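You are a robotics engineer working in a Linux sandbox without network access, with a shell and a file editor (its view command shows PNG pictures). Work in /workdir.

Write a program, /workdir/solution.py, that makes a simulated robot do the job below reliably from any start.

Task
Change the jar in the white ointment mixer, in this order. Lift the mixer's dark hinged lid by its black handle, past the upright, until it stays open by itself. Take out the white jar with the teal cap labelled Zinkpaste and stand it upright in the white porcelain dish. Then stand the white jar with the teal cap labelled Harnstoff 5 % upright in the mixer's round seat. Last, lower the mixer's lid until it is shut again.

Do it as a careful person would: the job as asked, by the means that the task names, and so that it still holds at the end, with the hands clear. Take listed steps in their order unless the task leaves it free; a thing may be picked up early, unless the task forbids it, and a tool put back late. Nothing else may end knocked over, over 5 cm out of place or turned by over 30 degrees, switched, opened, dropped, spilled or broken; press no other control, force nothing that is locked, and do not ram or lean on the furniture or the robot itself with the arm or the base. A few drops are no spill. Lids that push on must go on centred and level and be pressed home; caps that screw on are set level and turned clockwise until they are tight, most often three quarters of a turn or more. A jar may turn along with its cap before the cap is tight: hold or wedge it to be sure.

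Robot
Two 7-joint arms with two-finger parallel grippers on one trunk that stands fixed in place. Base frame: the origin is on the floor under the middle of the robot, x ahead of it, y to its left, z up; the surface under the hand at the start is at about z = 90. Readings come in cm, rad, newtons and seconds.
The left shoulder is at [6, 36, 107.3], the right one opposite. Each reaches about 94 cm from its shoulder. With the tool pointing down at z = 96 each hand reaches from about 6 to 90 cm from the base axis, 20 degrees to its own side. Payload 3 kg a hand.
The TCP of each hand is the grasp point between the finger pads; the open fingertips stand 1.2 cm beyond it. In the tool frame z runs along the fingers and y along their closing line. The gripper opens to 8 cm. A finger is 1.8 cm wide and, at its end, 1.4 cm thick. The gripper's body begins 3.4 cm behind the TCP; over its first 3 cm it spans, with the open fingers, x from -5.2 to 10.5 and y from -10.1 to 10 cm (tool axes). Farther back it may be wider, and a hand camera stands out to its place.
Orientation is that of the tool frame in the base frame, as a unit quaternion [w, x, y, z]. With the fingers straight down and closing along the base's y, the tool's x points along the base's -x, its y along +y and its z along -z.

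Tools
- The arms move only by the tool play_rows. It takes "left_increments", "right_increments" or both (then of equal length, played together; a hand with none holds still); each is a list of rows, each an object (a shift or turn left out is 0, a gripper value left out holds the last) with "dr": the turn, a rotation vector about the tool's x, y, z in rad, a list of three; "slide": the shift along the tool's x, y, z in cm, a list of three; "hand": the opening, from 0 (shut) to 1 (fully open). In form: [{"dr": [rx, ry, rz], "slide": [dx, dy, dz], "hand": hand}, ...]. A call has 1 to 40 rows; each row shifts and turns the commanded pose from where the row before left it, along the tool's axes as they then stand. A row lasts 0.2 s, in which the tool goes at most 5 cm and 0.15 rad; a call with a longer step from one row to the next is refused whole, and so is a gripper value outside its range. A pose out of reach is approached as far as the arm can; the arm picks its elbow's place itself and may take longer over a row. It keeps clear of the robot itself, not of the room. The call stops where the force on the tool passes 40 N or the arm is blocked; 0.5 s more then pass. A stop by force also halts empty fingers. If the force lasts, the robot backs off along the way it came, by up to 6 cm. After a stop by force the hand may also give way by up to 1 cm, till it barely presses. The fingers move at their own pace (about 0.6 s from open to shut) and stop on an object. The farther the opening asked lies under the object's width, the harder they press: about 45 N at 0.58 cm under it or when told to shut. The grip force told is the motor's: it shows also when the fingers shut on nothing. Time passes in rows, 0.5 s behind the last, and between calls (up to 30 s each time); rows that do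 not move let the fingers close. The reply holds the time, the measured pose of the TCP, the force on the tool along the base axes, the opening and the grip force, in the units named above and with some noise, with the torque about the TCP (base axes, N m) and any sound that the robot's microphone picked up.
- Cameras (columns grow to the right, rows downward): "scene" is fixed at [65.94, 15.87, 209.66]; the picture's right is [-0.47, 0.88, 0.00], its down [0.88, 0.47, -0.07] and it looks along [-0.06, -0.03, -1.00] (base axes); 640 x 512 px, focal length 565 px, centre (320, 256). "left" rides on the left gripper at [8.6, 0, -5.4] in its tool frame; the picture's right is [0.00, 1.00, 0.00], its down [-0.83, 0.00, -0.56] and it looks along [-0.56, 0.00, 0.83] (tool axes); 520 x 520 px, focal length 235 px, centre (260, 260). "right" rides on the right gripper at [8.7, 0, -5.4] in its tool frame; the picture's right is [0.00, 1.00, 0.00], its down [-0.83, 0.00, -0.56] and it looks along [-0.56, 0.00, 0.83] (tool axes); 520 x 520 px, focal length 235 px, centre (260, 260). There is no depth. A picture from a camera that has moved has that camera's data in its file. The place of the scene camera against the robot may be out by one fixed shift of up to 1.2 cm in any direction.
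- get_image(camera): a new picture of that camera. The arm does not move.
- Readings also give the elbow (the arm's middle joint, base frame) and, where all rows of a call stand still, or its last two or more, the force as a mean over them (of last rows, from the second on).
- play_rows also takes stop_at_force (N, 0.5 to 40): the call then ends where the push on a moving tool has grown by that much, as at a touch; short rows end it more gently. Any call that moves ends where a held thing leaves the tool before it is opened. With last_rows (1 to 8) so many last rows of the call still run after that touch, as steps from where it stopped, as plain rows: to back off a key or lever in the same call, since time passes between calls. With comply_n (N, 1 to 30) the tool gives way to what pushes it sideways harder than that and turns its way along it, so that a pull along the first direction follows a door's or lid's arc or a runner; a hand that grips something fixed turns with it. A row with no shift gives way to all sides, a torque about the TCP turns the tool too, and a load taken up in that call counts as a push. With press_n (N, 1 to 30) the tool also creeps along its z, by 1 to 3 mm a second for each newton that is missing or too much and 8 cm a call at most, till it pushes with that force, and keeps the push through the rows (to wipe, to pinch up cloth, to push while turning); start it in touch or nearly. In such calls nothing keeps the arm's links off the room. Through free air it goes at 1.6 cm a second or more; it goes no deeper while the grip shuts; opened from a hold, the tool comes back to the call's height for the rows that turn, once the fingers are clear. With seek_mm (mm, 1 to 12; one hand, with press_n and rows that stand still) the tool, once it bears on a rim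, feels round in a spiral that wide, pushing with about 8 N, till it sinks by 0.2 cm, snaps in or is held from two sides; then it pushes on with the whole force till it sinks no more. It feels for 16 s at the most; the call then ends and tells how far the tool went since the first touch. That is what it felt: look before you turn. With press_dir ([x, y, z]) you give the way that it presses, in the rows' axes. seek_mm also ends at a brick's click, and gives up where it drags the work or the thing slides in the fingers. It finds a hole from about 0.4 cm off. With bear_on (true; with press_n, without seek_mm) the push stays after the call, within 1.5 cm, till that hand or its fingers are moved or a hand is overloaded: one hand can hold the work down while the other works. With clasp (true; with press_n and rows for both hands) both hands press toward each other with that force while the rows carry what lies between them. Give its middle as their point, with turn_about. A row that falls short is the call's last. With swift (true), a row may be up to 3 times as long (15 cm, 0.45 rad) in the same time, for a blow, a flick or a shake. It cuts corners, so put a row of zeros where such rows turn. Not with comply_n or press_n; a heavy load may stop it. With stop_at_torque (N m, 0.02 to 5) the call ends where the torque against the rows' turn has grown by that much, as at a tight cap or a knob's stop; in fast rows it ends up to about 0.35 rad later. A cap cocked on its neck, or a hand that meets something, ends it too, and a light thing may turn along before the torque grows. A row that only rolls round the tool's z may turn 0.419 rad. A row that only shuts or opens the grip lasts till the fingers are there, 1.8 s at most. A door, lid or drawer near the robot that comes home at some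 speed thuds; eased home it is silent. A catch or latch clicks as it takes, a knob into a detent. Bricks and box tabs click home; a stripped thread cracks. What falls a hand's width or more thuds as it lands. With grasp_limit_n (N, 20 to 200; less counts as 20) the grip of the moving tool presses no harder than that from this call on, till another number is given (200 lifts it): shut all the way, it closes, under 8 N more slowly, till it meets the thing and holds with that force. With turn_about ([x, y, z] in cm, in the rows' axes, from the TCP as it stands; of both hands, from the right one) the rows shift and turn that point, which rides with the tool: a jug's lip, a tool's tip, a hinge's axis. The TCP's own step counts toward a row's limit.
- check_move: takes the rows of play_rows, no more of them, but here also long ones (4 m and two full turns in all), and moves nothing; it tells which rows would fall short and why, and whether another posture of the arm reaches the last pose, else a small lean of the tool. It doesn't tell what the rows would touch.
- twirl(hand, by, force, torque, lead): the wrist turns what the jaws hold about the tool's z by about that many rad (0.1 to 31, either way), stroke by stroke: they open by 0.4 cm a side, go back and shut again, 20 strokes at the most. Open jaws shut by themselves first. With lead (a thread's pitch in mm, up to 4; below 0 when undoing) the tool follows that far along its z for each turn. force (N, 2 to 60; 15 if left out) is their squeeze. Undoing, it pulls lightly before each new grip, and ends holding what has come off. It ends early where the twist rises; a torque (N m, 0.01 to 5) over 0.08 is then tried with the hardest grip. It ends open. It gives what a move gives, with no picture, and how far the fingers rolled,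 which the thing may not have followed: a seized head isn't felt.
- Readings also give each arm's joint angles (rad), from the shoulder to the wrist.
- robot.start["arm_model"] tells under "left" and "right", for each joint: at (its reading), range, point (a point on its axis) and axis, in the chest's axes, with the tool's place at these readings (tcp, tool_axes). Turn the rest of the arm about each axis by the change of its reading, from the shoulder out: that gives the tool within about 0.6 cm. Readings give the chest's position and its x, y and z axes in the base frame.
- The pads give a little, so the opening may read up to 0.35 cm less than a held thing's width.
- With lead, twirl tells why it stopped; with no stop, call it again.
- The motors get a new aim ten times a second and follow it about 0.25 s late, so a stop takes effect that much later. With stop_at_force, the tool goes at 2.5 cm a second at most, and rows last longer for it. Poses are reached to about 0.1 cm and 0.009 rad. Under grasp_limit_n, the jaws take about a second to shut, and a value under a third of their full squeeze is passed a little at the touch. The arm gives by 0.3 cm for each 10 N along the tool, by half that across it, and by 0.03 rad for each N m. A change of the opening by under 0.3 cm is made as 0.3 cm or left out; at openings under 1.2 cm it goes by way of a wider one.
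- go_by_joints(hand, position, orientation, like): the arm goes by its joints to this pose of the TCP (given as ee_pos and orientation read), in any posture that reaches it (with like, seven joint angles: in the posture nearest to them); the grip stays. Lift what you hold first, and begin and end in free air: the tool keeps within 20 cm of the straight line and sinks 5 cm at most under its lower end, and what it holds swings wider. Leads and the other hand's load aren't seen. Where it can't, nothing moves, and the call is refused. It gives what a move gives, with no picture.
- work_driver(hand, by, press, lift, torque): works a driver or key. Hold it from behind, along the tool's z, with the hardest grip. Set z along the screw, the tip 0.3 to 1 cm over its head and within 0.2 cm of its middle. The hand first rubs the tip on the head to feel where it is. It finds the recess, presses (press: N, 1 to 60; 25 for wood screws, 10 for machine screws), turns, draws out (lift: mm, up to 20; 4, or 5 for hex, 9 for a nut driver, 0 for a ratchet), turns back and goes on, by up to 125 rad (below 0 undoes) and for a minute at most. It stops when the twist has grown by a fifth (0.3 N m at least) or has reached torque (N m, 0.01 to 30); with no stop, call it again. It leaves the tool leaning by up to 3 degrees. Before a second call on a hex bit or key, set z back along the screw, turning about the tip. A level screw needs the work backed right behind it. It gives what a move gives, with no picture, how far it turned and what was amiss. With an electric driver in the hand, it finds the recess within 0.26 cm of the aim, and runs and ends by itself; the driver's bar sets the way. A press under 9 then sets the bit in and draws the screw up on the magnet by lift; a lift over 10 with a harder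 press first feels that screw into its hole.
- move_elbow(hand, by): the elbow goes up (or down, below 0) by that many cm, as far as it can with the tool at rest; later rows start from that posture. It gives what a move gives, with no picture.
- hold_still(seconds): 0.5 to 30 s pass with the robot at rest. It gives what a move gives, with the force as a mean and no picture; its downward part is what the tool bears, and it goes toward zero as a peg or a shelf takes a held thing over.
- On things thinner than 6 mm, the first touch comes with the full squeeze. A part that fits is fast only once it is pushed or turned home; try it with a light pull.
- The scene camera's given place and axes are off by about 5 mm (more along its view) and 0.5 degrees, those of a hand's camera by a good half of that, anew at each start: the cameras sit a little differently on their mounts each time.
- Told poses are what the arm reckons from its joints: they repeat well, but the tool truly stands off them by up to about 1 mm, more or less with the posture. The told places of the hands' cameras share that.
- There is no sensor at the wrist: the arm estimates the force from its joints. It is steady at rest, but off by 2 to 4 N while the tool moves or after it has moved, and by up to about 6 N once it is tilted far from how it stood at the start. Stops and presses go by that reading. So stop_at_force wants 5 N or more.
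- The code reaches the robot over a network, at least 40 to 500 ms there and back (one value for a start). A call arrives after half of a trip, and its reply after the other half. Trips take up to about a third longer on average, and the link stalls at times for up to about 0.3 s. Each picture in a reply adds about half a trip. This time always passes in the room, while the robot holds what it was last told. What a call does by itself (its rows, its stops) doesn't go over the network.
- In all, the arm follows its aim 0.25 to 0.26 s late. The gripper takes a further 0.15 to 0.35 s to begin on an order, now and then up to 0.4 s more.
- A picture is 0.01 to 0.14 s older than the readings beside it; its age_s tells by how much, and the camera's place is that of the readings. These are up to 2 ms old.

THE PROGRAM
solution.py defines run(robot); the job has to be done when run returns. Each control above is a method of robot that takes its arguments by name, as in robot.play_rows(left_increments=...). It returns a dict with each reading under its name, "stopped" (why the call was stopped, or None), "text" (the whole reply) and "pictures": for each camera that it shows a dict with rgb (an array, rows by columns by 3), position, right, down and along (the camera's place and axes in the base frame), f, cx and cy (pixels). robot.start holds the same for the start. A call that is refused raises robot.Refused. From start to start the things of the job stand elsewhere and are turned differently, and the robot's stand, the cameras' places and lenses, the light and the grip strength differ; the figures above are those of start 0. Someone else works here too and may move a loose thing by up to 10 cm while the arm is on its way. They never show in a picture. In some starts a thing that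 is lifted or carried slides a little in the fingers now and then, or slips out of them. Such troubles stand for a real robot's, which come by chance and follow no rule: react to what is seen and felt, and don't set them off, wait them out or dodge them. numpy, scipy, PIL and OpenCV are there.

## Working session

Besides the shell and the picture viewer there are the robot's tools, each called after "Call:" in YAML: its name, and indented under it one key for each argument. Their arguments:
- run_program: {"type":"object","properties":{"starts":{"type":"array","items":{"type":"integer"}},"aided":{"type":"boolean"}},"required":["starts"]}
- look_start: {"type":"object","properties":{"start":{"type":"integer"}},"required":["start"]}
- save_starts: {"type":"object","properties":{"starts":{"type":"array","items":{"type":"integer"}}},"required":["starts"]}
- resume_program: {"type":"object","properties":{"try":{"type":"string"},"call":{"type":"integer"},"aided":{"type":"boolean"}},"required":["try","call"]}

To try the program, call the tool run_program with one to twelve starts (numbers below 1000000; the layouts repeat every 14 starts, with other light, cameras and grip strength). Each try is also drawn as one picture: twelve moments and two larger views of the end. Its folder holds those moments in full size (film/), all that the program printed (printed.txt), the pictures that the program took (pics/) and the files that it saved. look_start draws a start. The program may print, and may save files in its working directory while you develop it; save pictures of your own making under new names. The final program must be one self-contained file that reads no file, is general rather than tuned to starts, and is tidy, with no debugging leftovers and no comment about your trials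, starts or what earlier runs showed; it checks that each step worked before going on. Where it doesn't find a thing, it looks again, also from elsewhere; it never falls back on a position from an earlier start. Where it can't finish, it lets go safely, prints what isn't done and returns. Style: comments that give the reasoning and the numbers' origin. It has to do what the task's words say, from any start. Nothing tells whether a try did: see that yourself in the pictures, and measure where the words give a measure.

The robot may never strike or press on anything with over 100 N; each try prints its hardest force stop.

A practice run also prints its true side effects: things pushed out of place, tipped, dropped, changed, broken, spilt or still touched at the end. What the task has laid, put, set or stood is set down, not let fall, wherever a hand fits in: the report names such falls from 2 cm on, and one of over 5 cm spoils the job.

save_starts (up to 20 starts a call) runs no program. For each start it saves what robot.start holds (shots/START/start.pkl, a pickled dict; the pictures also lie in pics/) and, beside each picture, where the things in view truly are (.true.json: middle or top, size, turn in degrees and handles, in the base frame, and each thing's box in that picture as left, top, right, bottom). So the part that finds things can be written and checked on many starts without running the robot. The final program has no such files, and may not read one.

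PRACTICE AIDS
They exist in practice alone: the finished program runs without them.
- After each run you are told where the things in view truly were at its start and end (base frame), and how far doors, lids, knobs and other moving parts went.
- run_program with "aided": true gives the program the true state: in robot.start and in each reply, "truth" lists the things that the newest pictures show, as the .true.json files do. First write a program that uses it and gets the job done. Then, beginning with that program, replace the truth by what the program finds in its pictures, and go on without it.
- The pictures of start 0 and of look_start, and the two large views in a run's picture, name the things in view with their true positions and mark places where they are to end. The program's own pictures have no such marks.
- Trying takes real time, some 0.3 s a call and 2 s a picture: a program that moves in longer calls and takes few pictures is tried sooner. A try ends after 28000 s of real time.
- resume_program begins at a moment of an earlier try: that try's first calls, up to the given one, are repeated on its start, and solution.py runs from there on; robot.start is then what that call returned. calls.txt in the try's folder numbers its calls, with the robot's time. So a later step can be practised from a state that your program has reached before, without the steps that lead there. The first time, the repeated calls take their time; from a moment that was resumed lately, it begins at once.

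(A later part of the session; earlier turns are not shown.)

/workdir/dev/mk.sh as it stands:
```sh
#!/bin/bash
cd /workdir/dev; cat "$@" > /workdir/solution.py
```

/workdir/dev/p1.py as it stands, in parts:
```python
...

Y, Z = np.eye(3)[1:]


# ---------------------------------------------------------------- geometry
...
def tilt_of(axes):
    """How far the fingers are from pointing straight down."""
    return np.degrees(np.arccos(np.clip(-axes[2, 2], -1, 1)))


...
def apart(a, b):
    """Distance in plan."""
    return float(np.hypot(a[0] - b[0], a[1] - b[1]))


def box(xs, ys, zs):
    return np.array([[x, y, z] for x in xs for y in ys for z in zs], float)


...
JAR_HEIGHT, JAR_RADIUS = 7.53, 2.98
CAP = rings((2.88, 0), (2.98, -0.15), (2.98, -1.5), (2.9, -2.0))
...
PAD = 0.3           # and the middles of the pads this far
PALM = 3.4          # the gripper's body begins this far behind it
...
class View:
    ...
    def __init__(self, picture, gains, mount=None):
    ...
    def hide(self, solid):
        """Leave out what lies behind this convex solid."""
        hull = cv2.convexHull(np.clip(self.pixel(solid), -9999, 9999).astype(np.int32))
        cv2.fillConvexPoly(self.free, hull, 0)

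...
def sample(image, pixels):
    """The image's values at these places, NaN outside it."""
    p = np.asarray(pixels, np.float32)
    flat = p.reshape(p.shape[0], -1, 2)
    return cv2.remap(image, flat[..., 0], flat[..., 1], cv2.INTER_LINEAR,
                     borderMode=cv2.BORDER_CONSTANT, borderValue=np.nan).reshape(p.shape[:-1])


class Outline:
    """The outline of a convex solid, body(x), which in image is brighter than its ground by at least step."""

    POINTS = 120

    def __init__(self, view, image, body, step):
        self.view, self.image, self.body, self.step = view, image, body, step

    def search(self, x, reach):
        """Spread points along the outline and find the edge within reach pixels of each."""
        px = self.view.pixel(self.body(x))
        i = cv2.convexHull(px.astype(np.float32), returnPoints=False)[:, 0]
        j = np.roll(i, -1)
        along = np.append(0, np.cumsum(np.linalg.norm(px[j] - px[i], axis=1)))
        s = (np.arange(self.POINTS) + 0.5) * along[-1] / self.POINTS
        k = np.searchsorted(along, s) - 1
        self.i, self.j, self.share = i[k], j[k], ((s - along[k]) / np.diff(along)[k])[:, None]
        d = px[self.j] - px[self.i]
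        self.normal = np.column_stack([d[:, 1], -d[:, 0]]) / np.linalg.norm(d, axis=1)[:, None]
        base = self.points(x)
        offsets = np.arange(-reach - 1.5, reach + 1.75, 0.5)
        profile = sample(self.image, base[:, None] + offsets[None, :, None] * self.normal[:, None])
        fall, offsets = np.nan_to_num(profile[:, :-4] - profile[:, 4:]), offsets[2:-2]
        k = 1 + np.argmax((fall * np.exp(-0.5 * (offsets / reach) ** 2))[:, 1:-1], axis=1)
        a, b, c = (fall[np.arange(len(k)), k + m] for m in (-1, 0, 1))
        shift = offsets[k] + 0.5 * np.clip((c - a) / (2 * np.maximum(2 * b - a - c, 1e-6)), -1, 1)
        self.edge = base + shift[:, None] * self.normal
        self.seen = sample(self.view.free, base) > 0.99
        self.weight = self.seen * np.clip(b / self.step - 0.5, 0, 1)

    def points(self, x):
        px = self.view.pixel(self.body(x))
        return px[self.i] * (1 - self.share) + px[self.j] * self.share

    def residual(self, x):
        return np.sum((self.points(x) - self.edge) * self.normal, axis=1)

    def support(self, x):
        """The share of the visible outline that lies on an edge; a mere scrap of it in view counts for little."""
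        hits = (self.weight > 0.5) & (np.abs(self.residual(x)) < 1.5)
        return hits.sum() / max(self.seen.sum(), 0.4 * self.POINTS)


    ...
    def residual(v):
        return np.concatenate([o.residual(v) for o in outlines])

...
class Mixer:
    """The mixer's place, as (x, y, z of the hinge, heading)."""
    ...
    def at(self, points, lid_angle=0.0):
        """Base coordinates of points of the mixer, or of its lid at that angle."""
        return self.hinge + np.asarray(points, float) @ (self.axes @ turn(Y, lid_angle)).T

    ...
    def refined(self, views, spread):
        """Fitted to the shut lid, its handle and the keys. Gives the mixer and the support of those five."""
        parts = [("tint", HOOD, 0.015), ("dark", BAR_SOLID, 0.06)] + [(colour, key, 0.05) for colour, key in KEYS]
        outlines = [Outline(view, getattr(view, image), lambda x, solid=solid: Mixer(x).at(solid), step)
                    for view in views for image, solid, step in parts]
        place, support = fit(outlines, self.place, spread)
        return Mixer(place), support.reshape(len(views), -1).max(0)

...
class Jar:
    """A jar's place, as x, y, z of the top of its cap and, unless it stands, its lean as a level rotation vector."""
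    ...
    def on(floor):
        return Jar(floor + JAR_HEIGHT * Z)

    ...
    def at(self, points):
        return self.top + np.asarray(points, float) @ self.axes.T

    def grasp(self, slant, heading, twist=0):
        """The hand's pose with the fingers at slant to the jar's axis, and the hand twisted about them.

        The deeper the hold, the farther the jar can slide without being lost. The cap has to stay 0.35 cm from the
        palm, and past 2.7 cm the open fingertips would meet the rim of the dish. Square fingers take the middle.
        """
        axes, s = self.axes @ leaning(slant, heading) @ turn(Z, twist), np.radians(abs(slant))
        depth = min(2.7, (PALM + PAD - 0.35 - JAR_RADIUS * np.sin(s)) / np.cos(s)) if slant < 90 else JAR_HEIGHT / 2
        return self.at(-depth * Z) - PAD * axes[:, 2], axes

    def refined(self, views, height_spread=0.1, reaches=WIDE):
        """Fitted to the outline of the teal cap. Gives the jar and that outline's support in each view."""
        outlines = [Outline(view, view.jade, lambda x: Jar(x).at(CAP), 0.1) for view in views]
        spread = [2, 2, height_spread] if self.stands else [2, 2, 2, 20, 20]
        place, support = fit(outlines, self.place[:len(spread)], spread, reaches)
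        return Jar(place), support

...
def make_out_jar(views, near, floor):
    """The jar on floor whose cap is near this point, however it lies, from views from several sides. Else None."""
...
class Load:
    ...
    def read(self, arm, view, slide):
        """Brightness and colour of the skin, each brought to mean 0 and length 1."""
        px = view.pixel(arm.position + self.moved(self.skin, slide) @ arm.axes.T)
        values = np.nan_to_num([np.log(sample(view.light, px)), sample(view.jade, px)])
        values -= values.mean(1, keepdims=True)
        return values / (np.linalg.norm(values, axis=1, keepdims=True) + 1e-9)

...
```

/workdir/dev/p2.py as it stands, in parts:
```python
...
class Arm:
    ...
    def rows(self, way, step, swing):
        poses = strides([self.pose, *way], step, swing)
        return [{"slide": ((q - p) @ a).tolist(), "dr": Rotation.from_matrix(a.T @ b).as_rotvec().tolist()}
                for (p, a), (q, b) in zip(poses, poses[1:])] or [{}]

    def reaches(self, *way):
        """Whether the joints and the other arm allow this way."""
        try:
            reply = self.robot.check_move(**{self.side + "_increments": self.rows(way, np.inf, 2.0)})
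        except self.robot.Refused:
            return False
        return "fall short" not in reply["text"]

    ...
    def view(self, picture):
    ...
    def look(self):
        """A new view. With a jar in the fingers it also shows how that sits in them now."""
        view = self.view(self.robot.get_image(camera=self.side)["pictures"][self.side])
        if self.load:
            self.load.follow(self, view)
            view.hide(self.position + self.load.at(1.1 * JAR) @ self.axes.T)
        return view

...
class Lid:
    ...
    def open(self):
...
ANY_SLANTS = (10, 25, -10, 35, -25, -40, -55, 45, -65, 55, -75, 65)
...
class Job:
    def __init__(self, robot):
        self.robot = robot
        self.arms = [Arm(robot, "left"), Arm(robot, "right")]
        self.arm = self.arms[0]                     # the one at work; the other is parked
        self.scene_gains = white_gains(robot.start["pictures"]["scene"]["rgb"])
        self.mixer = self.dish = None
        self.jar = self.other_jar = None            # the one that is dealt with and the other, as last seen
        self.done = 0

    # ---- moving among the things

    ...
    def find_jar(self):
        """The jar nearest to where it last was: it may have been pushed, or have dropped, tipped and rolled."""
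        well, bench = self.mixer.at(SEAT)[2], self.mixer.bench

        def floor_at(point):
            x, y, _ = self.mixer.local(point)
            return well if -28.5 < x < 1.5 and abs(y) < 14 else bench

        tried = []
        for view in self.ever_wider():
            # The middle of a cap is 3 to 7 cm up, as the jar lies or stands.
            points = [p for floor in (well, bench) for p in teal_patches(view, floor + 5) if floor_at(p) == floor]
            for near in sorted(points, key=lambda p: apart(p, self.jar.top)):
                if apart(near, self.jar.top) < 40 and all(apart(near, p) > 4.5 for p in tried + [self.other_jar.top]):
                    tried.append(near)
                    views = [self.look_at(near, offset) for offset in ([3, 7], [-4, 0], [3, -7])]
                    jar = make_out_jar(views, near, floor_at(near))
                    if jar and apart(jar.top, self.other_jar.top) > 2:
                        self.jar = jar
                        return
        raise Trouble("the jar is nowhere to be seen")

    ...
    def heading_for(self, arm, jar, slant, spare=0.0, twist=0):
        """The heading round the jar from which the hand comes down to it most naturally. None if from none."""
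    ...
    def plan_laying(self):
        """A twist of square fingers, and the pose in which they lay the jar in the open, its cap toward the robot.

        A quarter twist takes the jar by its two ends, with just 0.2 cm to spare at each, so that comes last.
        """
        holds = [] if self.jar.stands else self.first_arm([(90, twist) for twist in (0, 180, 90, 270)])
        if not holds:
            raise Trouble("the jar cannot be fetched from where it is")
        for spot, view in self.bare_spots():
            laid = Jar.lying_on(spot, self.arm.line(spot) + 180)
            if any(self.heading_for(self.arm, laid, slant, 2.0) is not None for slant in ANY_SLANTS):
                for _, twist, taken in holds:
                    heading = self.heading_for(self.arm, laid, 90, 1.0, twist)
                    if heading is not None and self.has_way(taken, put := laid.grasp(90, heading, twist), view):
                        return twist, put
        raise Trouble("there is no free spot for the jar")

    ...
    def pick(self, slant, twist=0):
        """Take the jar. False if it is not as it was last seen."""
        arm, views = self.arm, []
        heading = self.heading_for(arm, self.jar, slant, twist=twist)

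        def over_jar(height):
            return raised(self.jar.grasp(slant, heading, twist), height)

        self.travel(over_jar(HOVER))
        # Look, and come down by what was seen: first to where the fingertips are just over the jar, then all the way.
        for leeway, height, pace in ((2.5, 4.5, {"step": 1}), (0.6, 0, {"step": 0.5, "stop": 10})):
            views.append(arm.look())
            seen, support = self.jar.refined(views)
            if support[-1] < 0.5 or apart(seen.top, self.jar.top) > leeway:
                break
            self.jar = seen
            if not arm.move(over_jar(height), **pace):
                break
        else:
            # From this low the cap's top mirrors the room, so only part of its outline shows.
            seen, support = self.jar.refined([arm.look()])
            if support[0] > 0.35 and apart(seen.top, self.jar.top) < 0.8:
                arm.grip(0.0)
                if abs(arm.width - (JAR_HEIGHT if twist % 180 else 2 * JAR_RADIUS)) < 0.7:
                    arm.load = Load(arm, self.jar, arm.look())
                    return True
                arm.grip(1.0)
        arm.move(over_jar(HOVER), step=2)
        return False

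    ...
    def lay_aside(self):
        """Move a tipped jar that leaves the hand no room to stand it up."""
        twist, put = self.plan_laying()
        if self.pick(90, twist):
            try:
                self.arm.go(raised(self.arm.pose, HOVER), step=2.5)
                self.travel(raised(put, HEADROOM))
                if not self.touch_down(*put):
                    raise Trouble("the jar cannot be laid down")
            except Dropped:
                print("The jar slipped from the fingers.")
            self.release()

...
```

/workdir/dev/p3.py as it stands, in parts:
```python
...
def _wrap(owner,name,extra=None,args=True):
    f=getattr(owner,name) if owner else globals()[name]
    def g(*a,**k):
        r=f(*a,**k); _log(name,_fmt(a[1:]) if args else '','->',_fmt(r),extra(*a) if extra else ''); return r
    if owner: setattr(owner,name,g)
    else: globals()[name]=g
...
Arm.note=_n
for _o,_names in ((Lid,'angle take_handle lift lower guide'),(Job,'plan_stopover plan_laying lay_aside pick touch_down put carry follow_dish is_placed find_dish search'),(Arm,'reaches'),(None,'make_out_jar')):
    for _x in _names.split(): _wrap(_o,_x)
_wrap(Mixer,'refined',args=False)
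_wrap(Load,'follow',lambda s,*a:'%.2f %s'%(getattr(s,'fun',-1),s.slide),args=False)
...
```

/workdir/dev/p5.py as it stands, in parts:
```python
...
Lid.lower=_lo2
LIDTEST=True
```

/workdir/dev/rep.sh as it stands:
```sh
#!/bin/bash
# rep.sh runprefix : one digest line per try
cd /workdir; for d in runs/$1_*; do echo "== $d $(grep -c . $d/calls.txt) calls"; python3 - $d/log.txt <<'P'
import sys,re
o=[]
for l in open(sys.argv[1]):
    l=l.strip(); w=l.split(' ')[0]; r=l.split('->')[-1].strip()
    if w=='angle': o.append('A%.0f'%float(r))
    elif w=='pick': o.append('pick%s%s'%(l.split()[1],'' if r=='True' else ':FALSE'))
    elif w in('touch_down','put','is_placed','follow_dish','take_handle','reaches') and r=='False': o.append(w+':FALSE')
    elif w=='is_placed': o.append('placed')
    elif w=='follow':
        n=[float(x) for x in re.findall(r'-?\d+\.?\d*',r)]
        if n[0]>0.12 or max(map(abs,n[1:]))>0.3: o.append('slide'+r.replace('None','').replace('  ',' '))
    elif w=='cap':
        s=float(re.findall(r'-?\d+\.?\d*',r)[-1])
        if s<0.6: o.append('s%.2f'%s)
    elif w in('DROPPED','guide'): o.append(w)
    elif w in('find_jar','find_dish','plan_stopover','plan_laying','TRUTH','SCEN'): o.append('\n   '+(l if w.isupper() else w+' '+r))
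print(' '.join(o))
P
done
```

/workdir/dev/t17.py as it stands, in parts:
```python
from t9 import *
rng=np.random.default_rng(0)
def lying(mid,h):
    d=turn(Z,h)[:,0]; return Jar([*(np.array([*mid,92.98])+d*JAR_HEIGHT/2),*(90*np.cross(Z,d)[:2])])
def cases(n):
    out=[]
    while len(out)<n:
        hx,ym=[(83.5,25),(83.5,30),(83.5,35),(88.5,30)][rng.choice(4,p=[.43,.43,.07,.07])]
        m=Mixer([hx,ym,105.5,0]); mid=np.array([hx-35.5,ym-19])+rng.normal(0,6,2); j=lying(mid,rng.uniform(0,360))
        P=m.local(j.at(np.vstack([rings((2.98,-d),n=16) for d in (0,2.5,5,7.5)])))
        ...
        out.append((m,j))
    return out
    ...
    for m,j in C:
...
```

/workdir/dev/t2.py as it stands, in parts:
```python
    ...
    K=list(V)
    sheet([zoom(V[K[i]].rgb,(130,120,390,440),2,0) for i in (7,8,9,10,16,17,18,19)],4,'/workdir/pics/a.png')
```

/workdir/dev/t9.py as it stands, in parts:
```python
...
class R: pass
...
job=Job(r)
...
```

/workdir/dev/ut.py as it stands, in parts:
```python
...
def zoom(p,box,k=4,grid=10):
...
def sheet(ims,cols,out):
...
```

```bash
cd /workdir/dev; python3 - <<'E'
s=open('p1.py').read()
s=s.replace('''    """The outline of a convex solid, body(x), which in image is brighter than its ground by at least step."""
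''','''    """The outline of a convex solid, body(x), which in image is brighter than its ground by at least step.

    covered lists those of the solid's corners that something else hides.
    """
''')
s=s.replace('''    def __init__(self, view, image, body, step):
        self.view, self.image, self.body, self.step = view, image, body, step
''','''    def __init__(self, view, image, body, step, covered=()):
        self.view, self.image, self.body, self.step, self.covered = view, image, body, step, covered
''')
s=s.replace("        self.seen = sample(self.view.free, base) > 0.99\n","        self.seen = (sample(self.view.free, base) > 0.99) & ~np.isin([self.i, self.j], self.covered).all(0)\n")
s=s.replace('''        outlines = [Outline(view, view.jade, lambda x: Jar(x).at(CAP), 0.1) for view in views]
''','''        def behind_body(view):
            eye = (view.eye - self.top) @ self.axes
            return np.flatnonzero((CAP[:, 2] < -1) & (CAP[:, :2] @ eye[:2] < 0))

        outlines = [Outline(view, view.jade, lambda x: Jar(x).at(CAP), 0.1, behind_body(view)) for view in views]
''')
open('p1.py','w').write(s)
s=open('p2.py').read()
s=s.replace("self.rows(way, np.inf, 2.0)","self.rows(way, 100, 1.5)")
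s=s.replace('''        self.done = 0

    # ---- moving''','''        self.sightings = []                         # the views in which the jar was last made out
        self.done = 0

    # ---- moving''')
s=s.replace('''                        self.jar = jar
                        return
''','''                        self.jar, self.sightings = jar, views
                        return
''')
s=s.replace('''        arm, views = self.arm, []
        heading = self.heading_for(arm, self.jar, slant, twist=twist)
''','''        earlier = [] if self.jar.stands else self.sightings     # one view alone does not fix a tipped jar's place
        arm, views = self.arm, list(earlier)
        heading = self.heading_for(arm, self.jar, slant, twist=twist)
''')
s=s.replace('''self.jar.refined([arm.look()])
            if support[0] > 0.35''','''self.jar.refined(earlier + [arm.look()])
            if support[-1] > 0.35''')
open('p2.py','w').write(s)
E
cat > t22.py <<'E'
from t2 import *
def hid(v,w=8):
    finger=np.vstack([box([-1.1,1.1],[-0.1,1.6],[1.4]),box([-1.2,1.2],[-0.1,2.9],[-3.6])])
    for s in [(finger+Y*w/2)*[1,side,1] for side in (-1,1)]+[box([-2,2.4],[-10,10],[-3.3,-8])]: v.hide(v.tcp+s@v.tool.T)
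ims=[]
for run,near,cap in (('037_start94',[59.5,54],[61,56.6,95]),('037_start7',[53.1,50.2],[50.4,48.8,95]),('037_start26',[52.4,-1.6],[49.4,-2,95])):
    V=views(run); K=list(V); ks=[k for k,v in V.items() if apart(v.tcp,near)<1.2 and v.tcp[2]<103 and tilt_of(v.tool)<15][:3]
    for v in V.values(): hid(v)
    i=K.index(ks[0]); E=[V[k] for k in K[i-3:i]]; j=make_out_jar(E,np.array(cap),90); print(run,j.place,j.refined(E)[1]); vs=list(E)
    for k in ks:
        v=V[k]; vs.append(v); j,s=j.refined(vs); print('  ',v.tcp,j.place,s)
        if k==ks[0]: continue
        im=zoom(v.rgb,(130,190,390,450),1,0).resize((390,390)); d=ImageDraw.Draw(im); eye=(v.eye-j.top)@j.axes
        o=Outline(v,v.jade,lambda x:Jar(x).at(CAP),0.1,np.flatnonzero((CAP[:,2]<-1)&(CAP[:,:2]@eye[:2]<0))); o.search(j.place,2.5)
        for q,w,r,sn in zip((o.points(j.place)+.5-[130,190])*1.5,o.weight,o.residual(j.place),o.seen): d.ellipse([q[0]-1,q[1]-1,q[0]+1,q[1]+1],fill='blue' if not sn else 'lime' if w>0.5 and abs(r)<1.5 else 'red')
        if v.tcp[2]<99: ims.append(im)
sheet(ims,3,'/workdir/pics/a.png')
E
python3 t22.py
```

```text
037_start94 [ 61.51  57.26  92.97 -75.73  48.63] [0.96 0.97 0.99]
   [ 59.51  54.2  102.19] [ 61.5   57.25  92.97 -75.54  48.93] [0.96 0.97 0.97 0.94]
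   [ 60.47  54.03 100.22] [ 61.5   57.24  92.97 -75.42  49.12] [0.95 0.97 0.97 0.94 0.9 ]
037_start7 [ 49.72  48.62  92.96  18.29 -88.12] [1.   0.97 0.99]
   [ 53.09  50.65 102.18] [ 49.71  48.61  92.98  18.34 -88.11] [1.   0.97 1.   0.95]
   [53.13 49.97 97.58] [ 49.71  48.61  92.98  18.41 -88.1 ] [1.   0.98 1.   0.95 0.6 ]
   [ 52.99  50.59 102.09] [ 49.71  48.61  92.98  18.38 -88.1 ] [1.   0.98 0.98 0.95 0.57 0.95]
037_start26 [ 48.67  -2.02  92.82   9.32 -89.52] [0.95 1.   1.  ]
   [ 52.41  -1.55 101.96] [ 48.68  -2.05  92.81   9.36 -89.51] [0.95 1.   0.9  0.96]
   [52.5  -1.63 97.77] [ 48.68  -2.07  92.82   9.41 -89.51] [0.95 1.   0.86 0.96 0.91]
   [52.47 -1.69 93.21] [ 48.68  -2.06  92.82   9.45 -89.5 ] [0.95 1.   0.88 0.95 0.89 0.4 ]
```

View /workdir/pics/a.png

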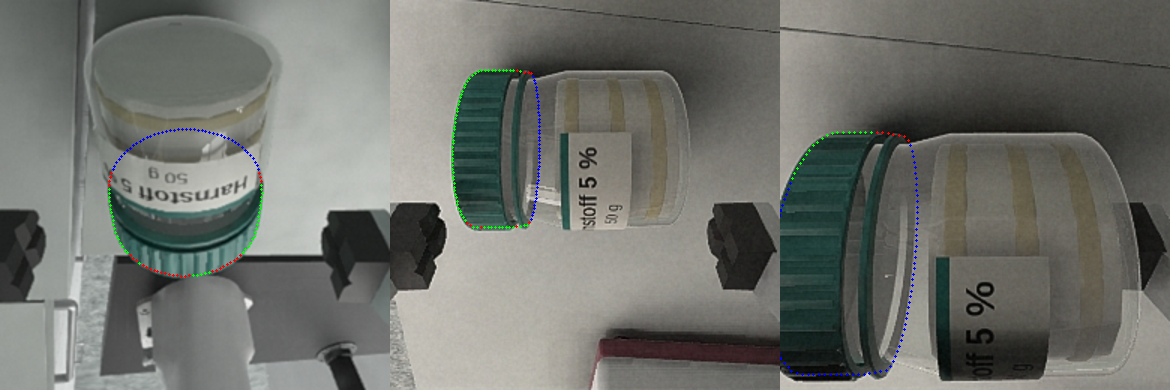

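```bash
cd /workdir/dev; python3 - <<'E'
s=open('p1.py').read()
s=s.replace('''        depth = min(2.7, (PALM + PAD - 0.35 - JAR_RADIUS * np.sin(s)) / np.cos(s)) if slant < 90 else JAR_HEIGHT / 2
''','''        deepest = (PALM + PAD - 0.35 - JAR_RADIUS * np.sin(s)) / np.cos(s)
        depth = JAR_HEIGHT / 2 if slant == SQUARE else min(2.7, deepest)
''')
s=s.replace("Y, Z = np.eye(3)[1:]\n","Y, Z = np.eye(3)[1:]\nSQUARE = 90\n")
open('p1.py','w').write(s)
s=open('p2.py').read()
s=s.replace("[(90, twist) for twist","[(SQUARE, twist) for twist").replace("laid, 90, 1.0, twist","laid, SQUARE, 1.0, twist").replace("laid.grasp(90,","laid.grasp(SQUARE,").replace("self.pick(90, twist)","self.pick(SQUARE, twist)")
s=s.replace("so only part of its outline shows.\n","so only part of its outline shows; square fingers hide it.\n")
s=s.replace("            if support[-1] > 0.35 and apart(seen.top, self.jar.top) < 0.8:","            if slant == SQUARE or (support[-1] > 0.35 and apart(seen.top, self.jar.top) < 0.8):")
open('p2.py','w').write(s)
s=open('p5.py').read().replace("LIDTEST=True","LIDTEST=False"); open('p5.py','w').write(s)
s=open('p3.py').read().replace("(Arm,'reaches'),","").replace("_wrap(Mixer,'refined',args=False)","_wrap(Mixer,'refined',args=False); _wrap(Arm,'reaches',args=False)"); open('p3.py','w').write(s)
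E
./mk.sh p1.py p2.py p3.py p5.py
```

```text
(no output)
```

Call:
run_program:
  starts: [94,26,7]

```text
start 94: the program ran to its end; ended at 368 s after 198 calls; force stops 0; side effects: none; picture: runs/039_start94/film.png
truly, at the start (base frame, cm): ointment mixer lid middle [77.3, 30.0, 109.6], turned to -0.0 degrees (shut 0.0, open 100.0); catch dish top [65.5, -5.6, 90.7], turned -91.0 degrees; mixing jar middle [53.0, 11.0, 93.6], turned -90.0 degrees; lid middle [53.0, 11.0, 96.8], turned -90.0 degrees
truly, at the end (base frame, cm): ointment mixer lid middle [77.3, 30.0, 109.6], turned to -0.0 degrees (shut 0.0, open 100.0); mixing jar middle [65.2, -5.5, 94.3], turned -120.0 degrees; catch dish top [65.5, -5.6, 90.7], turned -91.0 degrees
truly, parts that move: ointment mixer lid turns from 0 (shut) to 100 (open) degrees: -0 at the start, -0 to 100 on the way, -0 at the end; ointment mixer stop key slides from 0 (shut) to 2 (open) mm: -0 at the start, -0 to -0 on the way, -0 at the end; ointment mixer start key slides from 0 (shut) to 2 (open) mm: -0 at the start, -0 to -0 on the way, -0 at the end; ointment mixer power switch turns from -12 (shut) to 12 (open) degrees: -12 at the start, -12 to -12 on the way, -12 at the end; ointment mixer time dial turns from 0 (shut) to 180 (open) degrees: 0 at the start, 0 to 0 on the way, 0 at the end; making bench first unit first drawer slides from 0 (shut) to 430 (open) mm: 0 at the start, 0 to 0 on the way, 0 at the end; mixer cup turns from 0 (shut) to 360 (open) degrees: -0 at the start, -0.1 to -0 on the way, -0.1 at the end; hotplate stirrer heat dial turns from 0 (shut) to 240 (open) degrees: 0 at the start, 0 to 0 on the way, 0 at the end
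The jar slipped from the fingers.
The jar is changed and the lid is shut.

start 26: the program ran to its end; ended at 154 s after 84 calls; force stops 0; side effects: none; picture: runs/039_start26/film.png
truly, at the start (base frame, cm): ointment mixer lid middle [72.3, 25.0, 109.6], turned to -0.0 degrees (shut 0.0, open 100.0); catch dish top [81.8, -9.9, 90.7], turned 76.0 degrees; mixing jar middle [48.0, 6.0, 93.6], turned -90.0 degrees
truly, at the end (base frame, cm): ointment mixer lid middle [89.5, 25.0, 115.8], turned to 100.0 degrees (shut 0.0, open 100.0); mixing jar middle [81.7, -10.0, 94.3], turned -109.0 degrees; catch dish top [81.8, -9.9, 90.7], turned 76.0 degrees; mixing jar middle [51.1, 8.5, 93.0], turned -70.0 degrees; mixer cup seat top [71.5, 25.0, 101.7], turned -90.0 degrees; ointment mixer power switch middle [57.9, 13.5, 100.3], turned to -12.0 degrees (shut -12.0, open 12.0); lid middle [54.2, 9.6, 93.0], turned -70.0 degrees; ointment mixer stop key middle [58.0, 18.5, 100.1], slid to -0.0 (shut 0.0, open 0.2); ointment mixer time dial middle [54.0, 19.0, 96.0], turned to 0.0 degrees (shut 0.0, open 180.0); ointment mixer start key middle [58.0, 23.0, 100.1], slid to -0.0 (shut 0.0, open 0.2); hotplate stirrer heat dial middle [59.5, -23.3, 98.0], turned to 0.0 degrees (shut 0.0, open 240.0); mixer cup middle [71.5, 25.0, 101.4], turned to 0.0 degrees (shut 0.0, open 360.0); ointment mixer middle [70.0, 25.0, 97.5], turned -90.0 degrees; lid middle [81.7, -10.0, 97.5], turned -109.0 degrees; porcelain dish middle [81.8, -9.9, 92.1], turned 76.0 degrees; hotplate stirrer speed dial middle [59.5, -32.7, 98.0], turned to 0.0 degrees (shut 0.0, open 240.0)
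truly, parts that move: ointment mixer lid turns from 0 (shut) to 100 (open) degrees: -0 at the start, -0 to 100 on the way, 100 at the end; ointment mixer stop key slides from 0 (shut) to 2 (open) mm: -0 at the start, -0 to -0 on the way, -0 at the end; ointment mixer start key slides from 0 (shut) to 2 (open) mm: -0 at the start, -0 to -0 on the way, -0 at the end; ointment mixer power switch turns from -12 (shut) to 12 (open) degrees: -12 at the start, -12 to -12 on the way, -12 at the end; ointment mixer time dial turns from 0 (shut) to 180 (open) degrees: 0 at the start, 0 to 0 on the way, 0 at the end; making bench first unit first drawer slides from 0 (shut) to 430 (open) mm: 0 at the start, 0 to 0 on the way, 0 at the end; mixer cup turns from 0 (shut) to 360 (open) degrees: 0 at the start, 0 to 0 on the way, 0 at the end; hotplate stirrer heat dial turns from 0 (shut) to 240 (open) degrees: 0 at the start, 0 to 0 on the way, 0 at the end
The jar slipped from the fingers.
Stopped: the jar cannot be fetched from where it is. Not done: stand the Harnstoff jar in the seat; shut the lid.

start 7: the program ran to its end; ended at 323 s after 183 calls; force stops 0; side effects: none; picture: runs/039_start7/film.png
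truly, at the start (base frame, cm): ointment mixer lid middle [72.3, 25.0, 109.6], turned to -0.0 degrees (shut 0.0, open 100.0); catch dish top [61.2, -0.5, 90.7], turned -66.0 degrees; mixing jar middle [48.0, 6.0, 93.6], turned -90.0 degrees
truly, at the end (base frame, cm): ointment mixer lid middle [72.3, 25.0, 109.6], turned to -0.0 degrees (shut 0.0, open 100.0); mixing jar middle [61.0, -0.4, 94.3], turned -127.0 degrees; catch dish top [61.2, -0.5, 90.7], turned -66.0 degrees; ointment mixer start key middle [58.0, 23.0, 100.1], slid to -0.0 (shut 0.0, open 0.2)
truly, parts that move: ointment mixer lid turns from 0 (shut) to 100 (open) degrees: -0 at the start, -0 to 100 on the way, -0 at the end; ointment mixer stop key slides from 0 (shut) to 2 (open) mm: -0 at the start, -0 to -0 on the way, -0 at the end; ointment mixer start key slides from 0 (shut) to 2 (open) mm: -0 at the start, -0 to -0 on the way, -0 at the end; ointment mixer power switch turns from -12 (shut) to 12 (open) degrees: -12 at the start, -12 to -12 on the way, -12 at the end; ointment mixer time dial turns from 0 (shut) to 180 (open) degrees: 0 at the start, 0 to 0 on the way, 0 at the end; making bench first unit first drawer slides from 0 (shut) to 430 (open) mm: 0 at the start, 0 to 0 on the way, 0 at the end; mixer cup turns from 0 (shut) to 360 (open) degrees: 0 at the start, 0 to 0.7 on the way, 0.7 at the end; hotplate stirrer heat dial turns from 0 (shut) to 240 (open) degrees: 0 at the start, 0 to 0 on the way, 0 at the end
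t82 [ 47.94   6.13 112.36] stopped in row 5 (left hand): the held thing left the tool; the commanded pose is now the measured o heard: thud
The jar slipped from the fingers.
The jar is changed and the lid is shut.
```

```bash
cd /workdir/dev; ./rep.sh 039 | cut -c1-220
```

```text
== runs/039_start26 84 calls
A0 A100 pick(30) placed pick(10) 
   SCEN bench 246.5432862134442 [55.4  -0.06 89.87] DROPPED 
   find_jar None [ 53.43  -3.62  92.91  81.89 -37.33] 
   SCEN blind [-31.98 -16.99 -15.5 ] 19.408992088828295 0 s0.12 pick(90 
   find_jar None [ 54.78   9.75  92.8  -28.2   85.47] 
   plan_stopover None
== runs/039_start7 183 calls
A0 A100 pick(10) placed pick(10) 
   SCEN bench 40.80193567576294 [55.46 49.03 89.97] DROPPED 
   find_jar None [ 49.85  22.17  92.92 -89.9    4.19] 
   SCEN blind [-31.67 -35.27 -15.5 ] -16.1631480756397 90 s0.35 pick(90 
   find_jar None [ 55.26 -11.07  92.97  24.93  86.48] 
   plan_stopover None 
   plan_laying (270 ([53.64 55.04 93.25] R)) s0.50 pick(90 
   find_jar None [ 50.15  53.5   92.96  33.03 -83.72] 
   plan_stopover (45 [53.28 -8.95 89.97]) pick(45) 
   find_jar None [53.23 -9.   97.52  0.    0.  ] pick(10) placed placed A100 guide A71 A0
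== runs/039_start94 198 calls
A0 A84 guide A100 pick(10) placed pick(10) 
   SCEN bench 52.27237228678092 [59.03 54.02 90.  ] DROPPED 
   find_jar None [ 62.37  56.86  92.96 -71.62  54.51] 
   SCEN blind [-35.04 -12.69 -15.5 ] -53.54500145882446 90 s0.00 pick(90 
   find_jar None [54.83 13.75 92.99 71.55 54.6 ] 
   plan_stopover None 
   plan_laying (90 ([58.43 56.11 93.26] R)) s0.27 pick(90 
   find_jar None [ 54.88  55.25  92.94  32.42 -83.96] 
   plan_stopover (45 [58.52  8.02 90.  ]) s0.46 pick(45) 
   find_jar None [58.52  8.1  97.54  0.    0.  ] pick(10) placed placed A100 guide A71 A-0
```

```bash
cd /workdir/dev; cat > t18.py <<'E'
from t17 import *
import collections
C=cases(600); bad=[]
def setup(m): job.mixer=m; job.dish=np.array([70,m.hinge[1]-29,90.7]); job.other_jar=Jar.on(job.dish)
for m,j in C:
    setup(m)
    if not next(((a.side,s) for a in job.arms for s in ANY_SLANTS if job.heading_for(a,j,s) is not None),None): bad.append((m,j))
bad+=[(Mixer([83.5,24.95,105.37,0]),Jar([54.78,9.75,92.8,-28.2,85.47])),(Mixer([88.5,30,105.5,0]),Jar([51.16,25.37,92.94,-89.32,-11.07]))]
g0=Jar.grasp
for sa,se,up in ((0,0,0),(1.5,1.5,0),(2.2,0,0),(2,2,0),(1.5,1.5,.3),(2.2,0,.3)):
    def g(self,s,h,t=0):
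        p,a=g0(self,s,h,t); return p+(se if t%180 else sa)*a[:,0]-up*a[:,2],a
    Jar.grasp=g; c=collections.Counter(); R=[]
    for m,j in bad:
        setup(m); r=next((t for a in job.arms for t in (0,180,90,270) if job.heading_for(a,j,90,twist=t) is not None),None); c[r]+=1; R.append(r)
    print(sa,se,up,len(bad),dict(c),R[-2:])
E
python3 t18.py
```

```text
0 0 0 229 {0: 98, 90: 88, 270: 4, 180: 12, None: 27} [None, 90]
1.5 1.5 0 229 {0: 120, 90: 82, 270: 8, None: 10, 180: 9} [0, 90]
2.2 0 0 229 {0: 127, 90: 79, 270: 4, None: 14, 180: 5} [0, 90]
2 2 0 229 {0: 125, 90: 77, None: 12, 270: 7, 180: 8} [0, 90]
1.5 1.5 0.3 229 {0: 126, 90: 80, None: 10, 180: 12, 270: 1} [0, 90]
2.2 0 0.3 229 {0: 133, 90: 72, None: 14, 180: 8, 270: 2} [0, 90]
```

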